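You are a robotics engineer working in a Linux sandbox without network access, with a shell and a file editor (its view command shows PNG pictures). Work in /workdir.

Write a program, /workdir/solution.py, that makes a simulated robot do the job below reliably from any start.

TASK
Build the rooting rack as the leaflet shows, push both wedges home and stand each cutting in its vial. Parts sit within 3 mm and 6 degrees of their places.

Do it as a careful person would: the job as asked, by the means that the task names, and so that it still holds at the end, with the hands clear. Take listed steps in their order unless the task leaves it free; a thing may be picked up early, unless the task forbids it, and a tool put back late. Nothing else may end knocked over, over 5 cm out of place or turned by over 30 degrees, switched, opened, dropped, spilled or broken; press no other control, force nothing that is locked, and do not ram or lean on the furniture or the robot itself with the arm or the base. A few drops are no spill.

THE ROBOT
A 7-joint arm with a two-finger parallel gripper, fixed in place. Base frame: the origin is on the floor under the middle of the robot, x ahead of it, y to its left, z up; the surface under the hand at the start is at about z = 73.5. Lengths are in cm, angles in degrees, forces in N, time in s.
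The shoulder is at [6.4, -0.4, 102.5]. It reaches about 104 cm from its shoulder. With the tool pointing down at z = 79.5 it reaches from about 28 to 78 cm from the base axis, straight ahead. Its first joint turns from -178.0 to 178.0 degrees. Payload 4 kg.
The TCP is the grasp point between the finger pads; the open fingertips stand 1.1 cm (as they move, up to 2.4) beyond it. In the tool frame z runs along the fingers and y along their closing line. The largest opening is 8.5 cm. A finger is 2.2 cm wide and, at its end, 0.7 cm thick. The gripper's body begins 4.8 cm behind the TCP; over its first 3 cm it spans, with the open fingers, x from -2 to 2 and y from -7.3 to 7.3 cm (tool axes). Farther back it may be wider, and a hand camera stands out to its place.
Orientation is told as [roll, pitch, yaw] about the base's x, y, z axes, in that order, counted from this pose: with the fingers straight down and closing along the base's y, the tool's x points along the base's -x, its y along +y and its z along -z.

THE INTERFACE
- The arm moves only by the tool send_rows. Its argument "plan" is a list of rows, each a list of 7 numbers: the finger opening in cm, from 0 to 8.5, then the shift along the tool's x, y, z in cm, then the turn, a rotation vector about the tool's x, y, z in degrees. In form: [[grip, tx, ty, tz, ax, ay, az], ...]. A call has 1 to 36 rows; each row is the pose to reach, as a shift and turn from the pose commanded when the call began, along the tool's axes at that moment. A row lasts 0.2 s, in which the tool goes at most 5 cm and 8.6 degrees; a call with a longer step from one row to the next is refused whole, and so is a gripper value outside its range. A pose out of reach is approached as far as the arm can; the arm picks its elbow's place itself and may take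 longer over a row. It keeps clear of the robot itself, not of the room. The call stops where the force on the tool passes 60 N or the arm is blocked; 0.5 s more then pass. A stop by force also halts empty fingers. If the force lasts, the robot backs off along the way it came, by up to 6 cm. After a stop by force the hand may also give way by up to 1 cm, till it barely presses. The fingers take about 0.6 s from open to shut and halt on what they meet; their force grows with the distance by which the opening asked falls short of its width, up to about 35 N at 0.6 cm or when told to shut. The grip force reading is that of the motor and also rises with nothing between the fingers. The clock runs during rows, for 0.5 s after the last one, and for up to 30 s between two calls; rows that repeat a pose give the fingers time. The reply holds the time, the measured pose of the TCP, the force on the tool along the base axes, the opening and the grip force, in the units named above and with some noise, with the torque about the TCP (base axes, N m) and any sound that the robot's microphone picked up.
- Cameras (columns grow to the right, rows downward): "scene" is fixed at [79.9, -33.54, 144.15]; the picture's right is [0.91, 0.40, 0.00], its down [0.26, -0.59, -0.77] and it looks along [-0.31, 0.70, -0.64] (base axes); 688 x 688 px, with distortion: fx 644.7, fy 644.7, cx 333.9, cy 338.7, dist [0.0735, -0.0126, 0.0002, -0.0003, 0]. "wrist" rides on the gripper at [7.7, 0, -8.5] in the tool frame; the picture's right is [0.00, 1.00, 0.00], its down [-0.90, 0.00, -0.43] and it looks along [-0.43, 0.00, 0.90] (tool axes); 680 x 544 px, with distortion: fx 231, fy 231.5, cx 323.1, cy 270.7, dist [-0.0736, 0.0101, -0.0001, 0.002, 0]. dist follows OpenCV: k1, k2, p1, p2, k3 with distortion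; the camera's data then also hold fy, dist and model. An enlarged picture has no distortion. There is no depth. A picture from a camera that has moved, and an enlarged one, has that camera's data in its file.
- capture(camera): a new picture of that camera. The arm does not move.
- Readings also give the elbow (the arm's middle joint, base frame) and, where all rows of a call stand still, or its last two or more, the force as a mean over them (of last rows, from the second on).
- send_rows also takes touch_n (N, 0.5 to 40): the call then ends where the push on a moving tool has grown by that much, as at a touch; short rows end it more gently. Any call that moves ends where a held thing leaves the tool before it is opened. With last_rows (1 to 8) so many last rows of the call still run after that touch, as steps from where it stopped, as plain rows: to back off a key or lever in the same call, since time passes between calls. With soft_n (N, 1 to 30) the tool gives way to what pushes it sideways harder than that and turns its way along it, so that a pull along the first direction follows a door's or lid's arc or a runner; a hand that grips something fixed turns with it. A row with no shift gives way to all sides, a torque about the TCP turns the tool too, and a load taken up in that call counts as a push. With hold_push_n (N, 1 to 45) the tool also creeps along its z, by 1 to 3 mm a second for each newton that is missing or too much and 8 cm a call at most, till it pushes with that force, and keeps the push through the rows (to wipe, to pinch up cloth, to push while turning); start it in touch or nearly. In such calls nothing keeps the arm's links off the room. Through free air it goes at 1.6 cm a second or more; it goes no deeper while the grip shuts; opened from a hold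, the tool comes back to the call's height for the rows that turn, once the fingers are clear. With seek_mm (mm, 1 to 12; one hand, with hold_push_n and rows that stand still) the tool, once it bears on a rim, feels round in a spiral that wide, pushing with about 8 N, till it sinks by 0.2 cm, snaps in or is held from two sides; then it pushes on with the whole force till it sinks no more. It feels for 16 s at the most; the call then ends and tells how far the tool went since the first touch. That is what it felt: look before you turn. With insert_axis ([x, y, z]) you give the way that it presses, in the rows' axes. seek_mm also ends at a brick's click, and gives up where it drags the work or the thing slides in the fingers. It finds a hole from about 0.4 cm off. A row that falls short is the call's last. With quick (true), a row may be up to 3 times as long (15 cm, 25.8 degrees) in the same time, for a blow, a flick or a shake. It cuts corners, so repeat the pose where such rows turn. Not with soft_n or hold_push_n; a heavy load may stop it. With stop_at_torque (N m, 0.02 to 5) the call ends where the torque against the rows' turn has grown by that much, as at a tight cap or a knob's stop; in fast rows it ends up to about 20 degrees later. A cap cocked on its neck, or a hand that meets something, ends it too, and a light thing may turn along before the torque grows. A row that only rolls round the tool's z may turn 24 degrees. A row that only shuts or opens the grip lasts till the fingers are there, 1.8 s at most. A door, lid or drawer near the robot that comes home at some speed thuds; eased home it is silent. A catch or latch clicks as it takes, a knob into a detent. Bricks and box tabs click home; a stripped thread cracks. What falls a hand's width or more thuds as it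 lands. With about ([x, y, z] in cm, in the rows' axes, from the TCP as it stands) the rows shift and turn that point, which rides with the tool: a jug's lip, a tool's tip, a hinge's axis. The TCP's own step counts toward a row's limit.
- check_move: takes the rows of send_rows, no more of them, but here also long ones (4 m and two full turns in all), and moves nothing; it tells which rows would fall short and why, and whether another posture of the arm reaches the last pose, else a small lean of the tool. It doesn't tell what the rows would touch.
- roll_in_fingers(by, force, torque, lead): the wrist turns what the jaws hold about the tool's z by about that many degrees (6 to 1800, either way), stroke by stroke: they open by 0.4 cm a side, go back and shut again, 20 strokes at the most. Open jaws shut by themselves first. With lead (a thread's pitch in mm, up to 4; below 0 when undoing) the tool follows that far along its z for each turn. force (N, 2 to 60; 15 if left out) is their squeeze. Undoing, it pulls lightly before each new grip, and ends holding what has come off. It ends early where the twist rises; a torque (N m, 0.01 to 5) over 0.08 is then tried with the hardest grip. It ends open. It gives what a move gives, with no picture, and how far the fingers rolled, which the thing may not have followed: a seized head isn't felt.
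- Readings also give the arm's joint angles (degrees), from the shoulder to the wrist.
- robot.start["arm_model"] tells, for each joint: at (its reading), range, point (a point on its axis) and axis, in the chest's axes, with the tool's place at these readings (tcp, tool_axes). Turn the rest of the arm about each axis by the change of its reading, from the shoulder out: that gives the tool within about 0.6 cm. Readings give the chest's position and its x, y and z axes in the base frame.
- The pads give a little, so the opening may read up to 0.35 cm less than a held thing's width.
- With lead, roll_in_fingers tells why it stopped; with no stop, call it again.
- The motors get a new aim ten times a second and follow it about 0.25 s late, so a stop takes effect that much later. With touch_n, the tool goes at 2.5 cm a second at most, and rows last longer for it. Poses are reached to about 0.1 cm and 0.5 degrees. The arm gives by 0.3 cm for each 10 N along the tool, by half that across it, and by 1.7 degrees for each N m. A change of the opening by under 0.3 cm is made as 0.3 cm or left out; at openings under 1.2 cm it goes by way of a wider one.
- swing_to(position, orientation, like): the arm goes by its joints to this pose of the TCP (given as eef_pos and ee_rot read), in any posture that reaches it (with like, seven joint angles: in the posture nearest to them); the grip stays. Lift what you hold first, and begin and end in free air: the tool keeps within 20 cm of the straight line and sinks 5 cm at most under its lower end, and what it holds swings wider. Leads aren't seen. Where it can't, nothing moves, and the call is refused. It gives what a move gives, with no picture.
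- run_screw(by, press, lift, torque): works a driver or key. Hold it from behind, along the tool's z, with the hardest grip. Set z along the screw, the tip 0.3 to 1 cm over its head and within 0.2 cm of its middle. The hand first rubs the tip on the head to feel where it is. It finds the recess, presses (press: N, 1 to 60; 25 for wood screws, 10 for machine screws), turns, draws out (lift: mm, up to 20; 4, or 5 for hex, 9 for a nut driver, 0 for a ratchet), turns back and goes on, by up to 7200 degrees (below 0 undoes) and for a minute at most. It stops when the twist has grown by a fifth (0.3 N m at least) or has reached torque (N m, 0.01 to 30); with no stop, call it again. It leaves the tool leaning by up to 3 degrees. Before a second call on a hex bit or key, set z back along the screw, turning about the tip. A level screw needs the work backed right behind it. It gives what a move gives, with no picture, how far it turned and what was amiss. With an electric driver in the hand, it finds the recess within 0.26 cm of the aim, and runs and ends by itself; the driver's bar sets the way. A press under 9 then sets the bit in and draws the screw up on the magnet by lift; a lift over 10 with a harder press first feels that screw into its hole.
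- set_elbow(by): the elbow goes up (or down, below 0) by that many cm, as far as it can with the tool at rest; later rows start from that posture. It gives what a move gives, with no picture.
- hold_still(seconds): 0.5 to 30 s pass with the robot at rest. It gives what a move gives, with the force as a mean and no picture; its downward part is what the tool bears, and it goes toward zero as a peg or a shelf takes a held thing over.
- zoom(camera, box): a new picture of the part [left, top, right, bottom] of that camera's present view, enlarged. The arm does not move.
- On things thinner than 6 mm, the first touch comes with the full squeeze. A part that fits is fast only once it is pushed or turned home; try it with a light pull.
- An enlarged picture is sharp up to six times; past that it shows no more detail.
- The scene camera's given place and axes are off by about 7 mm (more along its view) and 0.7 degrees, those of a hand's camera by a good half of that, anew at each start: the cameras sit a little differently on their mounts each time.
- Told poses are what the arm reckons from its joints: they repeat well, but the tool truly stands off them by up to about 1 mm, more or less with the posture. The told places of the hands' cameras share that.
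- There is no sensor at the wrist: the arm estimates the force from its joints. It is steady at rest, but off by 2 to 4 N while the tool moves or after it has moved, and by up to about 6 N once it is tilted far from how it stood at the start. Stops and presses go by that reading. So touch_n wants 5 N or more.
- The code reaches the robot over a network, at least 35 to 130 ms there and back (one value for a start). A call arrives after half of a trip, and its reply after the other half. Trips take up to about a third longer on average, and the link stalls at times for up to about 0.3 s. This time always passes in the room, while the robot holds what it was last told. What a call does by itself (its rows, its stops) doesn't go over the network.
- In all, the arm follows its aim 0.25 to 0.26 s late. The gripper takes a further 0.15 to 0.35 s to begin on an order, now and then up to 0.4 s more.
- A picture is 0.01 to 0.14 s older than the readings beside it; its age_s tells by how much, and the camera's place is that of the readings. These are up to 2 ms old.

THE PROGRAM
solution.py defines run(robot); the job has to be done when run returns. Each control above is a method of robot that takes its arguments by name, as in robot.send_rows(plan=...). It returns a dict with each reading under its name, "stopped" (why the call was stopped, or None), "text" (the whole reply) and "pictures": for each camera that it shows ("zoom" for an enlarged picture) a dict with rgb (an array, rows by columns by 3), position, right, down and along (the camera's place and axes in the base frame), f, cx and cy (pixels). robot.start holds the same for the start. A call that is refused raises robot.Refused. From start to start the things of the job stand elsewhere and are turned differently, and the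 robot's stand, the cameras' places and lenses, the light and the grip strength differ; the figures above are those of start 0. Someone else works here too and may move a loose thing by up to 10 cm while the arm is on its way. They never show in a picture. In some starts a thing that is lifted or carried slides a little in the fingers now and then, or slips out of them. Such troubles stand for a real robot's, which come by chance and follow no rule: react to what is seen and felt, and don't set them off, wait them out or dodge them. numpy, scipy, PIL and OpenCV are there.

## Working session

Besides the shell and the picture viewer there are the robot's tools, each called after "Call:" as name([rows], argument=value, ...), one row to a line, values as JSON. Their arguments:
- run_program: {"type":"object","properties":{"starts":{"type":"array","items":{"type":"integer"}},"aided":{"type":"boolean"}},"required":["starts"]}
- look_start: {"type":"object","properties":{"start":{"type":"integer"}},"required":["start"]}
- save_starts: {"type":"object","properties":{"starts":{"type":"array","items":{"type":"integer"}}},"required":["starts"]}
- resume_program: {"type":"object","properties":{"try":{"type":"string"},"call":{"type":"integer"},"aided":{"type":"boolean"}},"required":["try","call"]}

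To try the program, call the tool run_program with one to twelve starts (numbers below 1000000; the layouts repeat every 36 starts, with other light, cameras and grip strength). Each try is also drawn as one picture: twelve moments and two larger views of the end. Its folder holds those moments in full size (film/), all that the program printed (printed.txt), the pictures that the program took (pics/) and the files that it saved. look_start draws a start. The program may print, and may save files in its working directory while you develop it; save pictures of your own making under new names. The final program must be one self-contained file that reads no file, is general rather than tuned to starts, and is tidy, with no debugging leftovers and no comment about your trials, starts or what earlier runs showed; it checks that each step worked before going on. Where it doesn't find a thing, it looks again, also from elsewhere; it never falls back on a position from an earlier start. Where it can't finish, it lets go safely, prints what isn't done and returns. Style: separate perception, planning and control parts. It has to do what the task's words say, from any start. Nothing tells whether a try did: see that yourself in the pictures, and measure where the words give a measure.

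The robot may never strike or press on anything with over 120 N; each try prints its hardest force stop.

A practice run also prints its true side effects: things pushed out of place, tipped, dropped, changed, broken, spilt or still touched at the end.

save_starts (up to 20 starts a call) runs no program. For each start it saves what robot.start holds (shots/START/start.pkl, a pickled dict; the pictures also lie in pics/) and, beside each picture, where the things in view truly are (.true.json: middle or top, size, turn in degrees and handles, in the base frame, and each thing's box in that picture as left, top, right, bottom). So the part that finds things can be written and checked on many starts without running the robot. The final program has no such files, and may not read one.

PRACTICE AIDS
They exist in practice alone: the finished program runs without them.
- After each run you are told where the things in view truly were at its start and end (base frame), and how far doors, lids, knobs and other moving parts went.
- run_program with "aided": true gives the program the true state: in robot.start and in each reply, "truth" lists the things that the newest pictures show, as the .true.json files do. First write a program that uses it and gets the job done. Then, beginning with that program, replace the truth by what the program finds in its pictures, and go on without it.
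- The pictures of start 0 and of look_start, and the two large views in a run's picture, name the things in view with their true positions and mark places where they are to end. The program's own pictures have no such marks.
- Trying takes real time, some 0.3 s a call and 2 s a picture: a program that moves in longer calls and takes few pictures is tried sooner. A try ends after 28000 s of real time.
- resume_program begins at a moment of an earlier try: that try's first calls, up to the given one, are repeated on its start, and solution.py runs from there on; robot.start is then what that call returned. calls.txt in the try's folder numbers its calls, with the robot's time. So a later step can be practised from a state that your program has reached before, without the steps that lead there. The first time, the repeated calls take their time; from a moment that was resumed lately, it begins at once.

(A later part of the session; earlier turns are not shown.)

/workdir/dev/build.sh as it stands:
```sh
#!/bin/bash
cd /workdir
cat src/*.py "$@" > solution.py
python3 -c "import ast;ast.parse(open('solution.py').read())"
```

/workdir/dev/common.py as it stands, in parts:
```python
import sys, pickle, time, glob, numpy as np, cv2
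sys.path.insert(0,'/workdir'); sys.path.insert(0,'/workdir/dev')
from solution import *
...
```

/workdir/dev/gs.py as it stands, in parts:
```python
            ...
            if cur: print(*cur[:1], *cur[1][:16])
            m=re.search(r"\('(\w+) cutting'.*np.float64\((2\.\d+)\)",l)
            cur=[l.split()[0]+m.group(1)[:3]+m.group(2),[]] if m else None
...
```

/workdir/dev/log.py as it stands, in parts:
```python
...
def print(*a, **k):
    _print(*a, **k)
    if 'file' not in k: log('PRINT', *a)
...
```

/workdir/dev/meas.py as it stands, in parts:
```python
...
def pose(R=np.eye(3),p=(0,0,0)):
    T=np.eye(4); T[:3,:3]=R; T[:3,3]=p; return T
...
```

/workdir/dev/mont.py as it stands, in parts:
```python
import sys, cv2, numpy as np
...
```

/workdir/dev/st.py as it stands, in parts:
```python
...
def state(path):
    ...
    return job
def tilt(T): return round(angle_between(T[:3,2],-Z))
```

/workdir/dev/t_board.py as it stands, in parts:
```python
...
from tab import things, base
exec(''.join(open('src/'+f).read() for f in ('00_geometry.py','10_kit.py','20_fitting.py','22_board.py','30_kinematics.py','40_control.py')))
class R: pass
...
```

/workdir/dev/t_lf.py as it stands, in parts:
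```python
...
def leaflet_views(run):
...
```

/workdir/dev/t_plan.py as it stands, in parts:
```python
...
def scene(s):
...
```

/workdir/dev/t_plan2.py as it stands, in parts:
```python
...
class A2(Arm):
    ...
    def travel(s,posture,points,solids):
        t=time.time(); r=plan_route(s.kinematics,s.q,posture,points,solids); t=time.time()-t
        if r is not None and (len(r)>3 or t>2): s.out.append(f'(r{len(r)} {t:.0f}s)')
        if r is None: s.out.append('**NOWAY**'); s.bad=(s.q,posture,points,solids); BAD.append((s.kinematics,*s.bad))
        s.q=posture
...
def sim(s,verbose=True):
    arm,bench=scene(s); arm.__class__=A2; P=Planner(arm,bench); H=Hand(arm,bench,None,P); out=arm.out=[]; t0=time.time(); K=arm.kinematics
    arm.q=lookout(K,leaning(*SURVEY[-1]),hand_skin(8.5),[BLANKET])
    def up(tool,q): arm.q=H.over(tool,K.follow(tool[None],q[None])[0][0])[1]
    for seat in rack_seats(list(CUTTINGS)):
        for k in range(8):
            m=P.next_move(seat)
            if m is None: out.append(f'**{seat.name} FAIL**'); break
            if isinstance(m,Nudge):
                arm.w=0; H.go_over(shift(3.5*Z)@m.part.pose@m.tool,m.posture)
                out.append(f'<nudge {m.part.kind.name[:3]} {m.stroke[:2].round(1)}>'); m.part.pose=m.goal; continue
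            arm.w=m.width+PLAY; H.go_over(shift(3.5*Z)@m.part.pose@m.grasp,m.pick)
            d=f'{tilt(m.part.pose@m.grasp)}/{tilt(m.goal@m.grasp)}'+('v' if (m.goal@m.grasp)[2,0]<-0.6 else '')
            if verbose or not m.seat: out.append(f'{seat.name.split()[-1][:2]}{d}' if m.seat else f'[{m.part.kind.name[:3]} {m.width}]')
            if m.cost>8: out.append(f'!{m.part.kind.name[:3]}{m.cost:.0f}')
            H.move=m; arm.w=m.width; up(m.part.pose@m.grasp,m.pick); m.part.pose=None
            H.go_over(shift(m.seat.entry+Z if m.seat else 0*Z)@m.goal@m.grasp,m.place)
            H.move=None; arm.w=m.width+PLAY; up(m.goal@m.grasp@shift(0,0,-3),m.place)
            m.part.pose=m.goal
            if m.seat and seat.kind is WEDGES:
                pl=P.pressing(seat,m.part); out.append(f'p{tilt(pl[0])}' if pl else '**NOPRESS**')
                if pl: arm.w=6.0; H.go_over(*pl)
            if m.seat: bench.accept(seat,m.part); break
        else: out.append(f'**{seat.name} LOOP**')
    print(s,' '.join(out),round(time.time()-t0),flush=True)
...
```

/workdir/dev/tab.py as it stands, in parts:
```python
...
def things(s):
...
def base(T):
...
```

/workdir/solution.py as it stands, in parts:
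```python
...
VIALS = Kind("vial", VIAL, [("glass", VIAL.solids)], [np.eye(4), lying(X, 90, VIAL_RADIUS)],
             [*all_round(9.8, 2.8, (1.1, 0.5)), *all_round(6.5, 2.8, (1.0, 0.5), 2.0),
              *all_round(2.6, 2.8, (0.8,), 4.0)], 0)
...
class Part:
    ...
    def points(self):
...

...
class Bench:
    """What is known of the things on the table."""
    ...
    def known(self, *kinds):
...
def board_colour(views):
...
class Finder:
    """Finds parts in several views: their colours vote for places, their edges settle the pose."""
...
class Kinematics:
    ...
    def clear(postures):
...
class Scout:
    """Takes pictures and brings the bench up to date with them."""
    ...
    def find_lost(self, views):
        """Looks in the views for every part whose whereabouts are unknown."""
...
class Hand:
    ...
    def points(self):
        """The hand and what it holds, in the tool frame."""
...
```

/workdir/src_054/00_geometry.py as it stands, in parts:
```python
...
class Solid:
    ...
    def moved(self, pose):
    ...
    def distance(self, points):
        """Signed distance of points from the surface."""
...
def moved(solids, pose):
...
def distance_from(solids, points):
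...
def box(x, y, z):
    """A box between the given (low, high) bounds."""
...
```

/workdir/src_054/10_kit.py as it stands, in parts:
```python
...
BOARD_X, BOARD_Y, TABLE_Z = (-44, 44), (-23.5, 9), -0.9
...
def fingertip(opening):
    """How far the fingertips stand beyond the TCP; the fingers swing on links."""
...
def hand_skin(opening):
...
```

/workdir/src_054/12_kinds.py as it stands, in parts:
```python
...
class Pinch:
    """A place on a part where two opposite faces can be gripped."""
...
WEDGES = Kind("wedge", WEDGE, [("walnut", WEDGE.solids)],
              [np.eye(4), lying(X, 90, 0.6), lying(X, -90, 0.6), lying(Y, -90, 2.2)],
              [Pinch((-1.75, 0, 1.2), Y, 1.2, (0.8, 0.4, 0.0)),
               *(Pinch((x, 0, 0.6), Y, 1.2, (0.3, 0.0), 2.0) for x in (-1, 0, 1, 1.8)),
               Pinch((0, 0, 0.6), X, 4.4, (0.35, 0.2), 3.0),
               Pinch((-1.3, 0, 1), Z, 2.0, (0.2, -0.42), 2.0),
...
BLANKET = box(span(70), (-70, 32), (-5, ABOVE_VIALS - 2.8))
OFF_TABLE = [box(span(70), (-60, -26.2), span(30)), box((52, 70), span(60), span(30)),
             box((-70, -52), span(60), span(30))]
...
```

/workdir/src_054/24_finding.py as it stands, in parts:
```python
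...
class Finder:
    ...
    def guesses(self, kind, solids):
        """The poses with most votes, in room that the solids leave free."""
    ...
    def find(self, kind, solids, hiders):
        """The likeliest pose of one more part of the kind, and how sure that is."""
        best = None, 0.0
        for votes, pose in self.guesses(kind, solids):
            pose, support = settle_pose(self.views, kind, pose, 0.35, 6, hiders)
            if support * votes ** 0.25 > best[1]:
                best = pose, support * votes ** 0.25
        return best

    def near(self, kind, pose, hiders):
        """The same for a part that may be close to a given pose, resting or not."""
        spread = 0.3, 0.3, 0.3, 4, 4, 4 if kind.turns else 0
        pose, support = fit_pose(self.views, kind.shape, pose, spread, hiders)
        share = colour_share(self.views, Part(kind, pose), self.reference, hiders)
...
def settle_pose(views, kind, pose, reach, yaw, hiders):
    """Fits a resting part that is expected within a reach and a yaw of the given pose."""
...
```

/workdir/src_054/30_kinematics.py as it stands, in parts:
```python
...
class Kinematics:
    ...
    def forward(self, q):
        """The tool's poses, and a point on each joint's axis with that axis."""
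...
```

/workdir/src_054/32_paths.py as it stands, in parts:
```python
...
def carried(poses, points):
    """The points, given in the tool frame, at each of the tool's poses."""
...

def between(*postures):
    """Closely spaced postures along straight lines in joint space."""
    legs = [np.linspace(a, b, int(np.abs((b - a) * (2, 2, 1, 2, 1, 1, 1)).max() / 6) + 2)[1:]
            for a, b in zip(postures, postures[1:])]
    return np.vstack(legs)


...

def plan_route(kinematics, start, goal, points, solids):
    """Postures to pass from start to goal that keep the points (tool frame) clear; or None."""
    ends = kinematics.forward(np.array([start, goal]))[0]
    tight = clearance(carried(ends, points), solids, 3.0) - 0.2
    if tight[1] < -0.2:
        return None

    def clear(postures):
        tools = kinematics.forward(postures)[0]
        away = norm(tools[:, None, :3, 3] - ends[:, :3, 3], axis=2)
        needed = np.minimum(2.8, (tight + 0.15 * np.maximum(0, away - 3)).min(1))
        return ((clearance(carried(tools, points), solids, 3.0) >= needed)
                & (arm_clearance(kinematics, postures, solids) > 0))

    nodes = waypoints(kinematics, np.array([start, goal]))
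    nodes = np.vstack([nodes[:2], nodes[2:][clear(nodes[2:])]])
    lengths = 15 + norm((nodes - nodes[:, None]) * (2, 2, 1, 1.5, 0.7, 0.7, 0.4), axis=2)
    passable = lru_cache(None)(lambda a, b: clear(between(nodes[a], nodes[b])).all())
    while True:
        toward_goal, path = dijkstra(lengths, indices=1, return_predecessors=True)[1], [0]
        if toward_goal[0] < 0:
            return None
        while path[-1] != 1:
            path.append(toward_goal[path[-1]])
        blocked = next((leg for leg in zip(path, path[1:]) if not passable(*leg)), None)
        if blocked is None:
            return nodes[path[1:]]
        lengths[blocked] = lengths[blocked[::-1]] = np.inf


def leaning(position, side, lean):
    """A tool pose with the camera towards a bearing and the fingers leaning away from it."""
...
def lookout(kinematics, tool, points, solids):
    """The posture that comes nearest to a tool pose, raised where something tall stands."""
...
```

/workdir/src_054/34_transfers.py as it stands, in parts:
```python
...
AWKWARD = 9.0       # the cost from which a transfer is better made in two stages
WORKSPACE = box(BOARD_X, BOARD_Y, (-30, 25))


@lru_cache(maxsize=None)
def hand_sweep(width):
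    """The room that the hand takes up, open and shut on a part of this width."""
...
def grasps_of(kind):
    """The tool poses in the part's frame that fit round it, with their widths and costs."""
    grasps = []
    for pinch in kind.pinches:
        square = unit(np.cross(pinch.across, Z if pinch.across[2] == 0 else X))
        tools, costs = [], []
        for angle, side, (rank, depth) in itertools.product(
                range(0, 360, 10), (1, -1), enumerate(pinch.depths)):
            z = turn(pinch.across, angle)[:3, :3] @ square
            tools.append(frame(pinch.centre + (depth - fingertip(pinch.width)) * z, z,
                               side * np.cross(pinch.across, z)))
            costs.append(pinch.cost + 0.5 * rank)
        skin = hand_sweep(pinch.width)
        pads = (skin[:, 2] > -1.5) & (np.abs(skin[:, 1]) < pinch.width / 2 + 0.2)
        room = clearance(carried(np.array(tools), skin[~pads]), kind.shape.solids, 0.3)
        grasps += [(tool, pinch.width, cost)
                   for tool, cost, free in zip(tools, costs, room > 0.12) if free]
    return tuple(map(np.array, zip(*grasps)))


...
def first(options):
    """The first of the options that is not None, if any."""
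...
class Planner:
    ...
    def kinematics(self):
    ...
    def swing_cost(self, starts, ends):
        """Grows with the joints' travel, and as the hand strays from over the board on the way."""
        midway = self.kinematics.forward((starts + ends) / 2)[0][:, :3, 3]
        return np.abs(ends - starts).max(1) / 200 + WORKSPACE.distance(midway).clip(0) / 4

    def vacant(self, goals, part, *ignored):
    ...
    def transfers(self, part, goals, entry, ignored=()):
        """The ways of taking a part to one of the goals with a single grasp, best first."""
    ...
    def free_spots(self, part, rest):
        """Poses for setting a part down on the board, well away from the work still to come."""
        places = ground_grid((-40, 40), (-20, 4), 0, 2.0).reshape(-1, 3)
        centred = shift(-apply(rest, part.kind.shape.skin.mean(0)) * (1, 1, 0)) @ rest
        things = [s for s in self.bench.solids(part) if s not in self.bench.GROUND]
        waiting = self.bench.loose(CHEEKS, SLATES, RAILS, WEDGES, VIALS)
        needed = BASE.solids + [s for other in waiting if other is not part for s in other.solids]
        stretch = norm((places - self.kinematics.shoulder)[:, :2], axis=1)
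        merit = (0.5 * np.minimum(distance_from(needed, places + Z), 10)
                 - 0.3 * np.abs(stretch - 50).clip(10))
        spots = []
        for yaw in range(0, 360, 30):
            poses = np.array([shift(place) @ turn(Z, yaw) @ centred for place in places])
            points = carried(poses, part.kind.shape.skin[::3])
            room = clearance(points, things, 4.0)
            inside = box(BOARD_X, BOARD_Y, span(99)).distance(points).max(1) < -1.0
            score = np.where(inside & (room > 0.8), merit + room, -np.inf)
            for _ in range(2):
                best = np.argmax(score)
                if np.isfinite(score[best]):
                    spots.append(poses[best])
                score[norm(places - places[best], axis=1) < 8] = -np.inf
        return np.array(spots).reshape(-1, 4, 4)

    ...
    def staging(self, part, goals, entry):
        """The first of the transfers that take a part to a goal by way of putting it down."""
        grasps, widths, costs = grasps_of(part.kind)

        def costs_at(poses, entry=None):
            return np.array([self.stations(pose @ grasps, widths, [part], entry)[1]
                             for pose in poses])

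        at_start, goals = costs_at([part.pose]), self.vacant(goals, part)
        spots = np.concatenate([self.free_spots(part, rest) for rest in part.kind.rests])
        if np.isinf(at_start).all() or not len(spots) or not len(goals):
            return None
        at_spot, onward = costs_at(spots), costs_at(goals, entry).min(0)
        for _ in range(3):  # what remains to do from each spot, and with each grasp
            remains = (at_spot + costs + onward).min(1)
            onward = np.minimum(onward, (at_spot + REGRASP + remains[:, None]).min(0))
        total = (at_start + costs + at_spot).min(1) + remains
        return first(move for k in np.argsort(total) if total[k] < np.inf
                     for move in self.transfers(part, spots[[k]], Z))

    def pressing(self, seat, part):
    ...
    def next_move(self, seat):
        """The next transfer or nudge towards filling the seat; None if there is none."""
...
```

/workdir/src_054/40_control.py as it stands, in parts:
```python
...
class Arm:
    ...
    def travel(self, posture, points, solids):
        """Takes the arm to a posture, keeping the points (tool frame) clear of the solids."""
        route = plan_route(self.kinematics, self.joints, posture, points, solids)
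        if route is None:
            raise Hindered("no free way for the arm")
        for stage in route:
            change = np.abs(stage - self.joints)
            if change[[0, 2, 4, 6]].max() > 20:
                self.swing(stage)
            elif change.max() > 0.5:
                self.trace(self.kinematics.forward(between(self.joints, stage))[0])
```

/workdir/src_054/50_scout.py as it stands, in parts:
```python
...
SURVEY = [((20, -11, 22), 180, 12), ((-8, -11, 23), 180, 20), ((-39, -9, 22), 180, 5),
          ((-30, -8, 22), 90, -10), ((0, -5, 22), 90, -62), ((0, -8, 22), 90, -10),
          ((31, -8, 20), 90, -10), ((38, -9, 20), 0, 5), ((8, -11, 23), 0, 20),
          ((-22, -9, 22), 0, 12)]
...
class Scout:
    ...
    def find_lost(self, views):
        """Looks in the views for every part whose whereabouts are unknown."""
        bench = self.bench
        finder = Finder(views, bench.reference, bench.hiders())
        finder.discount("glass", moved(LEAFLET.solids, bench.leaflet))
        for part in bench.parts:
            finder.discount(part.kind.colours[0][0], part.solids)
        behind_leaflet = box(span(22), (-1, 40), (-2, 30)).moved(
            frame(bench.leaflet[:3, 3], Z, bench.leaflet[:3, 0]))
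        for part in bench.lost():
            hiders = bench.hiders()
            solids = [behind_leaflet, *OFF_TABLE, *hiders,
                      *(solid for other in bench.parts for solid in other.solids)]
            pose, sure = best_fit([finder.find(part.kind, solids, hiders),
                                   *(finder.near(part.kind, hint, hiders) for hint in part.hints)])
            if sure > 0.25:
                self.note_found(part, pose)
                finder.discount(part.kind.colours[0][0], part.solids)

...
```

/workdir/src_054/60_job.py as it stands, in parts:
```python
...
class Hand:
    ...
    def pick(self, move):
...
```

```bash
cd /workdir && grep " found wedge" runs/05[0-4]*/log.txt | awk '$NF<0.6' | sed 's/array//g; s/  */ /g' | cut -c6-130; grep " found [a-z]* cutting" runs/05[0-4]*/log.txt | awk '$NF<0.5' | sed 's/array//g; s/  */ /g' | cut -c6-130; grep " found \(cheek\|slate\|top\)" runs/0[45]*/log.txt | sed 's/array//g; s/  */ /g' | cut -c6-130
```

```text
051_start19/log.txt:#331 found wedge (([18.45, 0.24, 0. ]), ([0., 0., 1.])) 0.5
051_start19/log.txt:#351 found wedge (([18.46, 0.23, 0. ]), ([0., 0., 1.])) 0.49
051_start19/log.txt:#380 found wedge (([18.49, 0.17, 0. ]), ([0., 0., 1.])) 0.47
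051_start19/log.txt:#400 found wedge (([18.49, 0.26, 0. ]), ([0., 0., 1.])) 0.51
051_start22/log.txt:#25 found wedge (([ 12.93, -22.75, 0.6 ]), ([-0.25, -0.97, 0. ])) 0.47
051_start22/log.txt:#25 found wedge (([ 20.72, -24.9 , -0.9 ]), ([0., 0., 1.])) 0.29
051_start22/log.txt:#362 found wedge (([ 12.8 , -23.71, -0.9 ]), ([0., 0., 1.])) 0.45
053_start25/log.txt:#25 found wedge (([-50.19, -25.07, -0.9 ]), ([0., 0., 1.])) 0.29
053_start25/log.txt:#264 found wedge (([-49.41, -23.79, -0.3 ]), ([-0.05, -1. , 0. ])) 0.28
054_start474/log.txt:#327 found wedge (([ -5.95, -23.4 , 0.6 ]), ([-0.01, -1. , 0. ])) 0.26
054_start474/log.txt:#359 found wedge (([ -5.47, -23.78, -0.3 ]), ([-0.08, -1. , 0. ])) 0.23
054_start474/log.txt:#386 found wedge (([ -6.13, -24.27, -0.9 ]), ([0., 0., 1.])) 0.28
054_start474/log.txt:#437 found wedge (([33.85, -6.39, 2.2 ]), ([ 0.43, -0.9 , 0. ])) 0.3
054_start474/log.txt:#462 found wedge (([ -5.08, -23.25, 0.6 ]), ([ 0.01, -1. , 0. ])) 0.27
054_start474/log.txt:#497 found wedge (([ -5.94, -23.45, 0.6 ]), ([ 0.02, -1. , 0. ])) 0.28
054_start474/log.txt:#534 found wedge (([34.5 , -6.24, 2.2 ]), ([-0.26, -0.97, 0. ])) 0.27
054_start474/log.txt:#617 found wedge (([ -7.14, -24.25, -0.9 ]), ([0., 0., 1.])) 0.27
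050_start14/log.txt:#25 found green cutting (([ -5.36, -23.17, 1.71]), ([-0.97, -0.02, -0.25])) 0.49
050_start14/log.txt:#514 found purple cutting (([-35.92, 25.61, 0.75]), ([ 0.99, 0.11, -0.06])) 0.18
050_start14/log.txt:#534 found purple cutting (([-36.33, 26.48, 0.97]), ([ 0.95, -0.26, -0.2 ])) 0.23
050_start14/log.txt:#554 found purple cutting (([-36.08, 26.51, 0.85]), ([ 0.86, -0.4 , -0.33])) 0.24
050_start14/log.txt:#574 found purple cutting (([-35.79, 24.74, 0.58]), ([0.95, 0.32, 0.07])) 0.18
050_start14/log.txt:#594 found purple cutting (([-36.2 , 26.07, 0.73]), ([ 0.96, -0.27, -0.09])) 0.21
050_start14/log.txt:#614 found purple cutting (([-36.26, 26.53, 0.92]), ([ 0.9 , -0.17, -0.4 ])) 0.21
050_start14/log.txt:#634 found purple cutting (([-35.49, 25.45, 0.76]), ([ 0.97, 0.15, -0.19])) 0.21
050_start14/log.txt:#654 found purple cutting (([-36.22, 26.41, 0.9 ]), ([ 0.92, -0.23, -0.32])) 0.25
050_start14/log.txt:#674 found purple cutting (([-36.25, 26.94, 0.93]), ([ 0.86, -0.28, -0.43])) 0.22
050_start14/log.txt:#694 found purple cutting (([-36.23, 24.8 , 0.59]), ([0.97, 0.23, 0.08])) 0.17
050_start14/log.txt:#714 found purple cutting (([-36.29, 25.11, 0.72]), ([ 0.99, 0.12, -0.08])) 0.18
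050_start14/log.txt:#734 found purple cutting (([-35.37, 25.48, 0.69]), ([ 0.9 , 0.41, -0.15])) 0.19
050_start14/log.txt:#754 found purple cutting (([-35.3 , 24.88, 0.72]), ([ 0.84, 0.49, -0.24])) 0.22
050_start14/log.txt:#774 found purple cutting (([-35.23, 25.64, 0.71]), ([ 0.99, 0.04, -0.15])) 0.25
050_start14/log.txt:#794 found purple cutting (([-36.83, 25.4 , 0.69]), ([ 0.99, 0.16, -0.06])) 0.2
051_start14/log.txt:#25 found green cutting (([ -5.39, -23.07, 1.6 ]), ([-0.98, -0.09, -0.19])) 0.47
051_start8/log.txt:#91 found green cutting (([21.31, -4.41, 1.36]), ([-0.94, 0.34, 0.08])) 0.28
050_start11/log.txt:#58 found cheek (([-25.21, 0.7 , 0.6 ]), ([-0.69, -0.73, 0. ])) 0.41
050_start11/log.txt:#142 found cheek (([-24.9 , 0.56, 0.6 ]), ([-0.66, -0.75, 0. ])) 0.45
050_start13/log.txt:#145 found slate (([-19.29, -28.36, -0.65]), ([0.01, 1. , 0. ])) 0.19
050_start14/log.txt:#162 found top rail (([ 0.3 , -18.51, 0. ]), ([0., 0., 1.])) 0.38
054_start110/log.txt:#149 found slate (([-36.02, 1.35, 0.25]), ([0.03, 1. , 0. ])) 0.22
054_start474/log.txt:#171 found top rail (([ 0.04, -17.9 , 0. ]), ([0., 0., 1.])) 0.38
```

```bash
cd /workdir && for r in 051_start22 053_start25 051_start8; do echo $r; grep "found wedge\|PRINT\|PLAN.*wedge\|found green\|near CUT" runs/$r/log.txt | sed 's/array//g; s/np.float64//g; s/  */ /g' | cut -c1-130 | head -16; done; python3 - <<'E'
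import sys; sys.path.insert(0,'dev')
import tab
for s in (22,25):
    T=tab.things(s); b=tab.base(T); print(s,b['centre'],b['yaw'],[(t['name'],t['centre'],t['tilt']) for t in T if 'wedge' in t['name']])
E
```

```text
051_start22
#25 found green cutting (([36.47, -2.1 , 1.62]), ([-0.32, 0.94, -0.12])) 0.64
#25 found wedge (([ 12.93, -22.75, 0.6 ]), ([-0.25, -0.97, 0. ])) 0.47
#25 found wedge (([ 20.72, -24.9 , -0.9 ]), ([0., 0., 1.])) 0.29
#99 PRINT slate: the vial is not where it was
#215 PLAN left wedge ('wedge', ([ 20.72, -24.9 , -0.9 ]), '>', ([-15.7, 0. , 9. ]), True, (1.2), 0, 0, (1.9))
#220 PRINT left wedge: the wedge is not where it was
#240 found wedge (([-22.27, -3.68, 0. ]), ([0., 0., 1.])) 0.68
#240 PLAN left wedge ('wedge', ([-22.27, -3.68, 0. ]), '>', ([-16. , -19.48, 0. ]), False, (4.4), 10, 10, (4.2))
#250 PRINT left wedge: the wedge was not gripped
#270 found wedge (([-21.64, -3.62, 0. ]), ([0., 0., 1.])) 0.69
#270 PLAN left wedge ('wedge', ([-21.65, -3.61, 0.04]), '>', ([-15.48, -20. , 0. ]), False, (1.2), 1, 0, (4.0))
#292 PLAN left wedge ('wedge', ([-15.48, -20. , 0. ]), '>', ([-15.7, 0. , 9. ]), True, (1.2), 0, 0, (0.3))
#337 PLAN right wedge ('wedge', ([ 12.93, -22.75, 0.6 ]), '>', ([-17.68, -19.45, 2.2 ]), False, (2.0), 40, 50, (8.4))
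#342 PRINT right wedge: the wedge is not where it was
#362 found wedge (([ 12.8 , -23.71, -0.9 ]), ([0., 0., 1.])) 0.45
#362 PLAN right wedge ('wedge', ([ 12.93, -22.84, 0.27]), '>', ([ 13.48, -19.36, 0.6 ]), False, (2.0), 5, 0, (2.6))
053_start25
#25 found green cutting (([ 41.22, -21.3 , 1.63]), ([-0.62, 0.77, -0.16])) 0.61
#25 found wedge (([-9.23, 8.54, 0. ]), ([0., 0., 1.])) 0.73
#25 found wedge (([-50.19, -25.07, -0.9 ]), ([0., 0., 1.])) 0.29
#190 PLAN left wedge ('wedge', ([-9.23, 8.54, 0. ]), '>', ([-15.7, 0. , 9. ]), True, (1.2), 0, 0, (0.2))
#236 PLAN right wedge ('wedge', ([-50.19, -25.07, -0.9 ]), '>', ([15.7, 0. , 9. ]), True, (1.2), 0, 0, (0.5))
#244 PRINT right wedge: the wedge is not where it was
#264 found wedge (([-49.41, -23.79, -0.3 ]), ([-0.05, -1. , 0. ])) 0.28
#264 PLAN right wedge ('wedge', ([-49.41, -23.79, -0.3 ]), '>', ([ -0.32, -19.45, 2.2 ]), False, (2.0), 40, 50, (9.8))
#268 PRINT right wedge: the wedge is not where it was
#288 found wedge (([-38.99, -4.68, 0. ]), ([0., 0., 1.])) 0.66
#288 PLAN right wedge ('wedge', ([-38.99, -4.68, 0. ]), '>', ([15.7, 0. , 9. ]), True, (1.2), 20, 20, (5.7))
#686 PRINT Not done: nothing
#686 PRINT calls 686 real 1317 t 986.8
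051_start8
#26 found green cutting (([21.23, -3.6 , 1.41]), ([-0.92, 0.33, 0.21])) 0.52
#26 found wedge (([8.48, 6.86, 0. ]), ([0., 0., 1.])) 0.74
#26 found wedge (([-40.71, -1.89, 0. ]), ([0., 0., 1.])) 0.74
#91 found green cutting (([21.31, -4.41, 1.36]), ([-0.94, 0.34, 0.08])) 0.28
#91 fit near CUTTING [75, 77, 79, 81] [-0.29 0.2 -0.42 -2.34 -3.09 0. ] s0.72 at [19.79 -3.86 1.53]
#121 found green cutting (([19.26, -5.77, 1.52]), ([-0.99, -0.09, -0.06])) 0.66
#121 fit near CUTTING [105, 107, 109, 111] [ 0.38 0.09 -0.22 -1.66 -6.81 -0. ] s0.43 at [19.1 -6.16 1.56]
#250 PLAN left wedge ('wedge', ([-40.71, -1.89, 0. ]), '>', ([-15.7, 0. , 9. ]), True, (1.2), 10, 10, (0.8))
#296 PLAN right wedge ('wedge', ([8.48, 6.86, 0. ]), '>', ([ 14.45, -19.74, 0. ]), False, (4.4), 0, 0, (4.0))
#319 PLAN right wedge ('wedge', ([ 14.45, -19.74, 0. ]), '>', ([15.7, 0. , 9. ]), True, (1.2), 0, 0, (0.7))
#491 PRINT vial 4: the vial has slid in the fingers
#603 PRINT green cutting: the green cutting has slid in the fingers
#732 PRINT Not done: nothing
#732 PRINT calls 732 real 1380 t 1055.5
22 [49.27, 47.17, 75.4] -45.0 [('locking wedge', [30.9, 60.3, 75.4], 0), ('locking wedge', [41.8, 21.6, 75.4], 0)]
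25 [40.07, -49.27, 75.4] -135.0 [('locking wedge', [64.3, -18.4, 75.4], 0), ('locking wedge', [52.6, -48.8, 75.4], 0)]
```

```bash
cd /workdir && cat dev/t_find.py; sed -n 80,100p dev/common.py; cat dev/t_lf.py | head -30; cat /tmp/plan_before.txt
```

```text
from common import *
NAMES={'purple':'trade','green':'pothos','red':'coleus','yellow':'philo'}
for i in (map(int,sys.argv[1:]) if sys.argv[1:] else range(len(SURVEYS))):
    d,arm,views=load(SURVEYS[i]); T=truths(d,arm); t0=time.time(); ref=board_colour(views)
    L,s=find_leaflet(views,ref); order=read_leaflet(views,L)
    hiders=LANDMARKS.solids+moved(SLATE.solids,SLATE_REST); F=Finder(views,ref,hiders); out=[''.join(c[0] for c in order or 'x')]
    solids=hiders+[box(span(22),(-1,40),(-2,30)).moved(frame(L[:3,3],Z,L[:3,0]))]
    F.discount('glass',moved(LEAFLET.solids,L))
    for kind in [*CUTTINGS.values(),*[WEDGES]*3,*[VIALS]*5]:
        pose,sure=F.find(kind,solids,hiders)
        if pose is None: out.append(f'{kind.name[:3]}:none'); continue
        part=Part(kind,pose); solids=solids+part.solids; hiders=hiders+part.hiders; F.discount(kind.colours[0][0],part.solids)
        key=NAMES.get(kind.name.split()[0],kind.name); c=apply(pose,{'wedge':(0,0,1),'vial':(0,0,5.5)}.get(kind.name,(0,0,1.75)))
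        n,p,yaw,tilt=min([t for t in T if key in t[0]],key=lambda t:norm(t[1]-c))
        dy=(bearing(pose[:3,0])-yaw+180)%360-180 if kind.name=='wedge' else angle_between(pose[:3,2],np.sin(np.radians(tilt))*heading(yaw-90)+np.cos(np.radians(tilt))*Z)
        out.append(f'{kind.name[:1]}:{sure:.2f}/{norm(p-c):.1f}/{dy:.0f}'+(f'@{c[0]:.0f},{c[1]:.0f}' if norm(p-c)>1 else ''))
    print(SURVEYS[i].split('_')[1][5:7],' '.join(out[:1]+out[1:]),round(time.time()-t0),flush=True)
from common import *
def leaflet_views(run):
    f=[f for f in load_fits(run) if f['who']=='find_leaflet'][0]; return f['get'](),f['out']
if __name__=='__main__':
    ims=[]
    for run in sys.argv[1:]:
        V,L=leaflet_views(run); g=ground_grid(span(10),(0,12),0,0.04)[::-1]; pts=apply(L,g)
        band=apply(L,ground_grid(span(6),(6.6,8.6),0,0.08))
        for v in V:
            if v.shows(band).all():
                im=np.uint8(np.clip(sample(v.rgb,v.project(pts)),0,255))[...,::-1].copy()
                cv2.rectangle(im,(100,int((12-8.6)/0.04)),(400,int((12-6.6)/0.04)),(0,0,255),1); cv2.putText(im,f'{run} {v.call}',(4,14),0,0.5,(255,0,0)); ims.append(im)
        print(run,read_leaflet(V,L))
    while len(ims)%3: ims.append(0*ims[0])
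    cv2.imwrite('view/a.png',np.vstack([np.hstack(ims[i:i+3]) for i in range(0,len(ims),3)]))
```

```bash
cd /workdir && cat > dev/t_fl.py <<'E'
from t_lf import *
from t_plan import scene
import solution as S
SC={}
_f=Finder.find
def f(self,kind,*a):
    p,s=_f(self,kind,*a); SC.setdefault(kind,[]).append(s); return p,s
Finder.find=f
for run in sys.argv[1:]:
    try: V,L=leaflet_views(run)
    except Exception as e: print(run,'skip'); continue
    s=int(run.split('start')[1])%36; _,T=scene(s); t0=time.time(); SC.clear()
    b=Bench(); b.reference=board_colour(V); b.leaflet=L; Scout(None,b).find_lost(V); out=[]
    for p in b.parts[4:]:
        sc=SC[p.kind].pop(0)
        if p.pose is None: out.append(f'{p.kind.name[:3]}:NONE({sc:.2f})'); continue
        d=min(norm(p.points.mean(0)-q.points.mean(0)) for q in T.known(p.kind)) if T.known(p.kind) else 9
        if d>0.7 or sc<(0.33 if p.kind is VIALS else 0.55): out.append(f'{p.kind.name[:3]}:{sc:.2f}/{d:.1f}@{p.pose[0,3]:.0f},{p.pose[1,3]:.0f}')
    print(run,*out,round(time.time()-t0),flush=True)
E
ls shots | tr '\n' ' '; OMP_NUM_THREADS=1 dev/py dev/t_fl.py 053_start25 051_start22 051_start19 054_start474
```

```text
0 1 10 11 12 13 14 15 16 17 18 19 2 20 21 22 23 24 25 3 4 5 6 7 8 9 053_start25 wed:0.29/23.7@-50,-25 22
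051_start22 wed:0.46/0.0@13,-23 wed:0.30/8.1@21,-25 22
051_start19 21
054_start474 wed:0.74/0.7@-36,10 22
```

```bash
cd /workdir && python3 - <<'E'
import sys; sys.path.insert(0,'/workdir/dev'); from ed import *
sub('24_finding.py','''        best = None, 0.0
        for votes, pose in self.guesses(kind, solids):
            pose, support = settle_pose(self.views, kind, pose, 0.35, 6, hiders)
            if support * votes ** 0.25 > best[1]:
                best = pose, support * votes ** 0.25
        return best
''','''        best = None, 0.0
        for _ in range(4):
            for votes, guess in self.guesses(kind, solids):
                pose, support = settle_pose(self.views, kind, guess, 0.35, 6, hiders)
                if support * votes ** 0.25 > best[1]:
                    best = pose, support * votes ** 0.25
                solids = solids + moved(kind.shape.solids, guess)  # this place has had its turn
            if best[1] > 0.35:
                break
        return best
''')
E
dev/build.sh; OMP_NUM_THREADS=1 dev/py dev/t_fl.py 053_start25 051_start22; cat /tmp/plan_before.txt
```

```text
053_start25 23
051_start22 wed:0.46/0.0@13,-23 23
0 [via 2.8] p0 p0 [via 2.8] [red 2.9] 90
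```

```bash
cd /workdir && python3 - <<'E'
import sys; sys.path.insert(0,'/workdir/dev'); from ed import *
sub('50_scout.py','if sure > 0.25:','if sure > (0.25 if part.kind is VIALS else 0.32):')
sub('12_kinds.py','''              [Pinch((-1.75, 0, 1.2), Y, 1.2, (0.8, 0.4, 0.0)),
''','''              [Pinch((-1.75, 0, 1.2), Y, 1.2, (0.8, 0.4, 0.0)),
               Pinch((-0.9, 0, 1.3), Y, 1.2, (0.2,), 1.5),
''')
sub('34_transfers.py','''        grasps += [(tool, pinch.width, cost)
                   for tool, cost, free in zip(tools, costs, room > 0.12) if free]
''','''        costs += 6 * np.maximum(0, 1 - purchase(kind, np.array(tools), pinch.width) / 0.7)
        grasps += [(tool, pinch.width, cost)
                   for tool, cost, free in zip(tools, costs, room > 0.12) if free]
''')
sub('34_transfers.py','''@lru_cache(maxsize=None)
def grasps_of(kind):''','''def purchase(kind, tools, width):
    """For each tool pose, the area of the part that the ends of the pads cover."""
    pad = np.array([(x, 0, fingertip(width) - back)
                    for x in np.arange(-1.05, 1.1, 0.1) for back in np.arange(0.05, 2, 0.1)])
    return 0.01 * (distance_from(kind.shape.solids, carried(tools, pad)) < 0).sum(1)


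@lru_cache(maxsize=None)
def grasps_of(kind):''')
sub('34_transfers.py','''        merit = (0.5 * np.minimum(distance_from(needed, places + Z), 10)
''','''        merit = (0.5 * np.minimum(distance_from(needed, places + Z), 10)
                 + 0.4 * np.minimum(distance_from(OFF_TABLE, places), 12)
''')
sub('34_transfers.py','''        return first(move for k in np.argsort(total) if total[k] < np.inf
                     for move in self.transfers(part, spots[[k]], Z))
''','''        ways = ((move.cost + remains[k], move) for k in np.argsort(total) if total[k] < np.inf
                for move in self.transfers(part, spots[[k]], Z)[:1])
        return min(itertools.islice(ways, 8), key=lambda way: way[0], default=(0, None))[1]
''')
sub('34_transfers.py','''WORKSPACE = box(BOARD_X, BOARD_Y, (-30, 25))
''','')
sub('34_transfers.py','''        midway = self.kinematics.forward((starts + ends) / 2)[0][:, :3, 3]
        return np.abs(ends - starts).max(1) / 200 + WORKSPACE.distance(midway).clip(0) / 4
''','''        midway = (starts + ends) / 2
        return np.abs(ends - starts).max(1) / 200 + straying(self.kinematics, midway) / 4
''')
sub('32_paths.py','''def between(*postures):''','''def straying(kinematics, q):
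    """How far the hand is from where a thing that slips out of it stays on the board."""
    return box(BOARD_X, BOARD_Y, (-30, 25)).distance(kinematics.forward(q)[0][:, :3, 3]).clip(0)


def between(*postures):''')
sub('32_paths.py','def plan_route(kinematics, start, goal, points, solids):','def plan_route(kinematics, start, goal, points, solids, is_loaded):')
sub('32_paths.py','''    passable = lru_cache''','''    if is_loaded:
        for share in (0, 0.25, 0.5, 0.75, 1):
            passed = (share * nodes + (1 - share) * nodes[:, None]).reshape(-1, 7)
            lengths += 5 * straying(kinematics, passed).reshape(lengths.shape)
    passable = lru_cache''')
sub('40_control.py','route = plan_route(self.kinematics, self.joints, posture, points, solids)','route = plan_route(self.kinematics, self.joints, posture, points, solids, self.hold)')
E
dev/build.sh; cat > dev/t_x.py <<'E'
from st import *
import t_plan2
j=state('runs/054_start474/state213.pkl'); arm,P,H=j.arm,j.planner,j.hand; arm.__class__=t_plan2.A2; K=arm.kinematics
arm.q=lookout(K,leaning(*SURVEY[-1]),hand_skin(8.5),[BLANKET])
seat=j.seats[4]
w=j.bench.known(WEDGES); print([p.pose[:3,3] for p in w])
for k in range(5):
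    t0=time.time(); m=P.next_move(seat); g=m.grasp
    print(m.part.pose[:3,3],'>',m.goal[:3,3],m.width,tilt(m.part.pose@g),tilt(m.goal@g),round(m.cost,1),'purchase',purchase(WEDGES,g[None],m.width),m.pick.round(),m.place.round(),round(time.time()-t0))
    m.part.pose=m.goal
    if m.seat: break
E
OMP_NUM_THREADS=1 dev/py dev/t_x.py
```

```text
[array([ 20.53, -10.27,  -0.  ]), array([-35.72,   9.92,  -0.3 ])]
[-35.72   9.92  -0.3 ] > [-39.23  -6.29   0.6 ] 4.4 0 0 4.2 purchase [0.64] [ 74.  68.   0.  44.  -0.  69. -29.] [ 86.  52.   0.  79.  -0.  49. -11.] 21
[-39.23  -6.29   0.6 ] > [-39.68  -5.45   2.2 ] 2.0 40 50 10.5 purchase [0.39] [ 65.  59.   0.  79. -47.  60. -49.] [ 72.  52.   0. 127.  33. -49.  -0.] 20
[-39.68  -5.45   2.2 ] > [-15.7   0.    9. ] 1.2 50 40 4.1 purchase [1.22] [113.  61.   0.  84.  59.  62.  40.] [ 37.  43.   0.  96. -48.  59. 130.] 0
```

```bash
cd /workdir && python3 - <<'E'
import sys; sys.path.insert(0,'/workdir/dev'); from ed import *
sub('34_transfers.py','costs += 6 * np.maximum(0, 1 - purchase(kind, np.array(tools), pinch.width) / 0.7)','costs = costs + 6 * np.maximum(0, 1 - purchase(kind, np.array(tools), pinch.width) / 0.7)')
s=open('dev/t_plan2.py').read()
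s=s.replace("r=plan_route(s.kinematics,s.q,posture,points,solids); t=time.time()-t","r=plan_route(s.kinematics,s.q,posture,points,solids,s.hold); t=time.time()-t\n        if r is not None and s.hold:\n            p=s.kinematics.forward(between(s.q,*r))[0][:,:3,3]; o=max(np.abs(p[:,0]).max()-44,-23.5-p[:,1].min())\n            if o>1: s.out.append(f'(out{o:.0f})')")
s=s.replace("H.move=m; arm.w","arm.hold='firm'; H.move=m; arm.w").replace("H.move=None; arm.w","arm.hold=None; H.move=None; arm.w")
s=s.replace("f'[{m.part.kind.name[:3]} {m.width}]'","f'[{m.part.kind.name[:3]} {m.width} {m.goal[0,3]:.0f},{m.goal[1,3]:.0f}]'")
open('dev/t_plan2.py','w').write(s)
E
dev/build.sh; cat /tmp/plan_before.txt; pkill -f t_plan2; export OMP_NUM_THREADS=1; (dev/py dev/t_plan2.py $(seq 0 2 25) > /tmp/pa.txt 2>&1 &) ; dev/py dev/t_plan2.py $(seq 1 2 25) > /tmp/pb.txt 2>&1; sleep 60; sort -n /tmp/pa.txt /tmp/pb.txt
```

```text
0 [via 2.8] p0 p0 [via 2.8] [red 2.9] 90
1 p0 [wed 4.4] p0 [via 2.8] <nudge pur [ 1.7 -3.4]> [pur 2.9] <nudge gre [ 3.8 -0.5]> [gre 2.9] [yel 2.45] 147
2 p0 p0 <nudge pur [-2.2  0.6]> !yel9 16
Still running in the background as job /tmp/bash_jobs.1000/6d1d267465a2 (pid 13740).
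```

```bash
sort -n /tmp/pa.txt /tmp/pb.txt; pgrep -f t_plan2
```

```text
0 [via 2.8 -40,-14] p0 p0 [via 2.8 -20,-14] [red 2.9 -11,-12] 86
1 p0 [wed 4.4 14,-14] p0 [via 2.8 -7,-9] <nudge pur [ 1.7 -3.4]> [pur 2.9 15,-16] <nudge gre [ 3.8 -0.5]> [gre 2.9 11,-12] [yel 2.45 11,-12] (r4 0s) 138
2 p0 p0 <nudge pur [-2.2  0.6]> !yel9 14
3 p0 p0 [pur 2.9 -11,-12] [gre 2.9 -16,-15] [yel 2.9 -5,-10] 45
4 p0 [wed 4.4 12,-14] p0 [gre 2.9 -33,-12] [red 2.9 36,3] 56
5 p0 p0 [gre 2.9 11,-12] [red 2.9 11,-12] [yel 2.9 -11,-12] 44
6 [wed 4.4 -40,-5] [wed 2.0 -41,-6] !wed10 p0 <nudge wed [-2.1  3.2]> p0 [pur 2.45 -37,-6] [gre 2.9 37,0] [red 2.45 40,-11] [yel 2.45 40,-11] 95
7 p0 p0 [pur 2.9 -5,-10] [red 2.9 -11,-12] [yel 2.45 11,-12] 44
8 [gre 2.9 14,-9] [via 2.8 28,-12] p0 [wed 4.4 -15,-14] p0 [pur 2.9 -37,-8] [yel 2.9 -11,-12] 58
9 [gre 2.9 11,-12] p0 [wed 1.2 -38,-4] p0 (r4 0s) [pur 2.9 36,1] [red 2.45 36,1] 54
10 p0 p0 [gre 2.45 40,-11] [red 2.9 -33,-12] [yel 2.45 18,-19] 41
11 p0 [wed 4.4 14,-14] p0 [pur 2.9 -37,-6] [gre 2.9 -37,-6] [red 2.45 -11,-12] [yel 2.9 -11,-12] 74
12 [via 2.8 -38,-20] p0 p0 [gre 2.45 18,-19] [red 2.9 -16,-15] !yel8 33
13 [via 2.8 -40,-16] p0 p0 !pur9 [gre 2.45 -38,-5] [yel 2.9 36,-1] 36
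14 p0 p0 [pur 2.9 -14,-15] [gre 2.45 -14,-15] [yel 2.45 -12,-13] (r4 0s) 44
15 [gre 2.9 40,1] p0 p0 [via 2.8 -20,-14] [yel 2.9 15,-16] 67
16 p0 p0 [pur 2.45 11,-12] [gre 2.45 40,-11] [red 2.9 10,-11] 40
17 p0 p0 [pur 2.45 -40,-11] [red 2.9 -11,-12] [yel 2.9 -14,-15] 41
18 [via 2.8 40,-18] p0 p0 [gre 2.9 14,-15] !pur8 (out2) (r4 0s) <nudge red [-0.6  2.2]> [red 2.45 -14,-15] 27
19 p0 p9 [gre 2.9 -11,-12] [red 2.45 12,-13] [yel 2.45 -12,-13] 39
20 p0 p9 [pur 2.45 -17,-12] [gre 2.45 -7,-10] [yel 2.9 -12,-13] 40
21 [via 2.8 -40,-14] p0 p0 [via 2.8 -20,-14] [pur 2.45 36,-1] (out3) [red 2.9 11,-12] 83
22 [via 2.8 28,-12] p0 [wed 4.4 -13,-14] !wed10 p0 [gre 2.9 -12,-13] [red 2.9 11,-12] 48
23 p0 p0 [pur 2.9 -11,-12] [yel 2.45 36,-1] 31
24 p0 p0 (r4 0s) [pur 2.45 -16,-15] [gre 2.9 -38,-5] [red 2.45 18,-19] [yel 2.45 18,-19] 48
25 [via 2.8 -16,-10] p0 p0 [pur 2.45 -38,-5] [yel 2.45 18,-19] 42
```

```bash
cd /workdir && dev/build.sh dev/log.py
```

```text
(no output)
```

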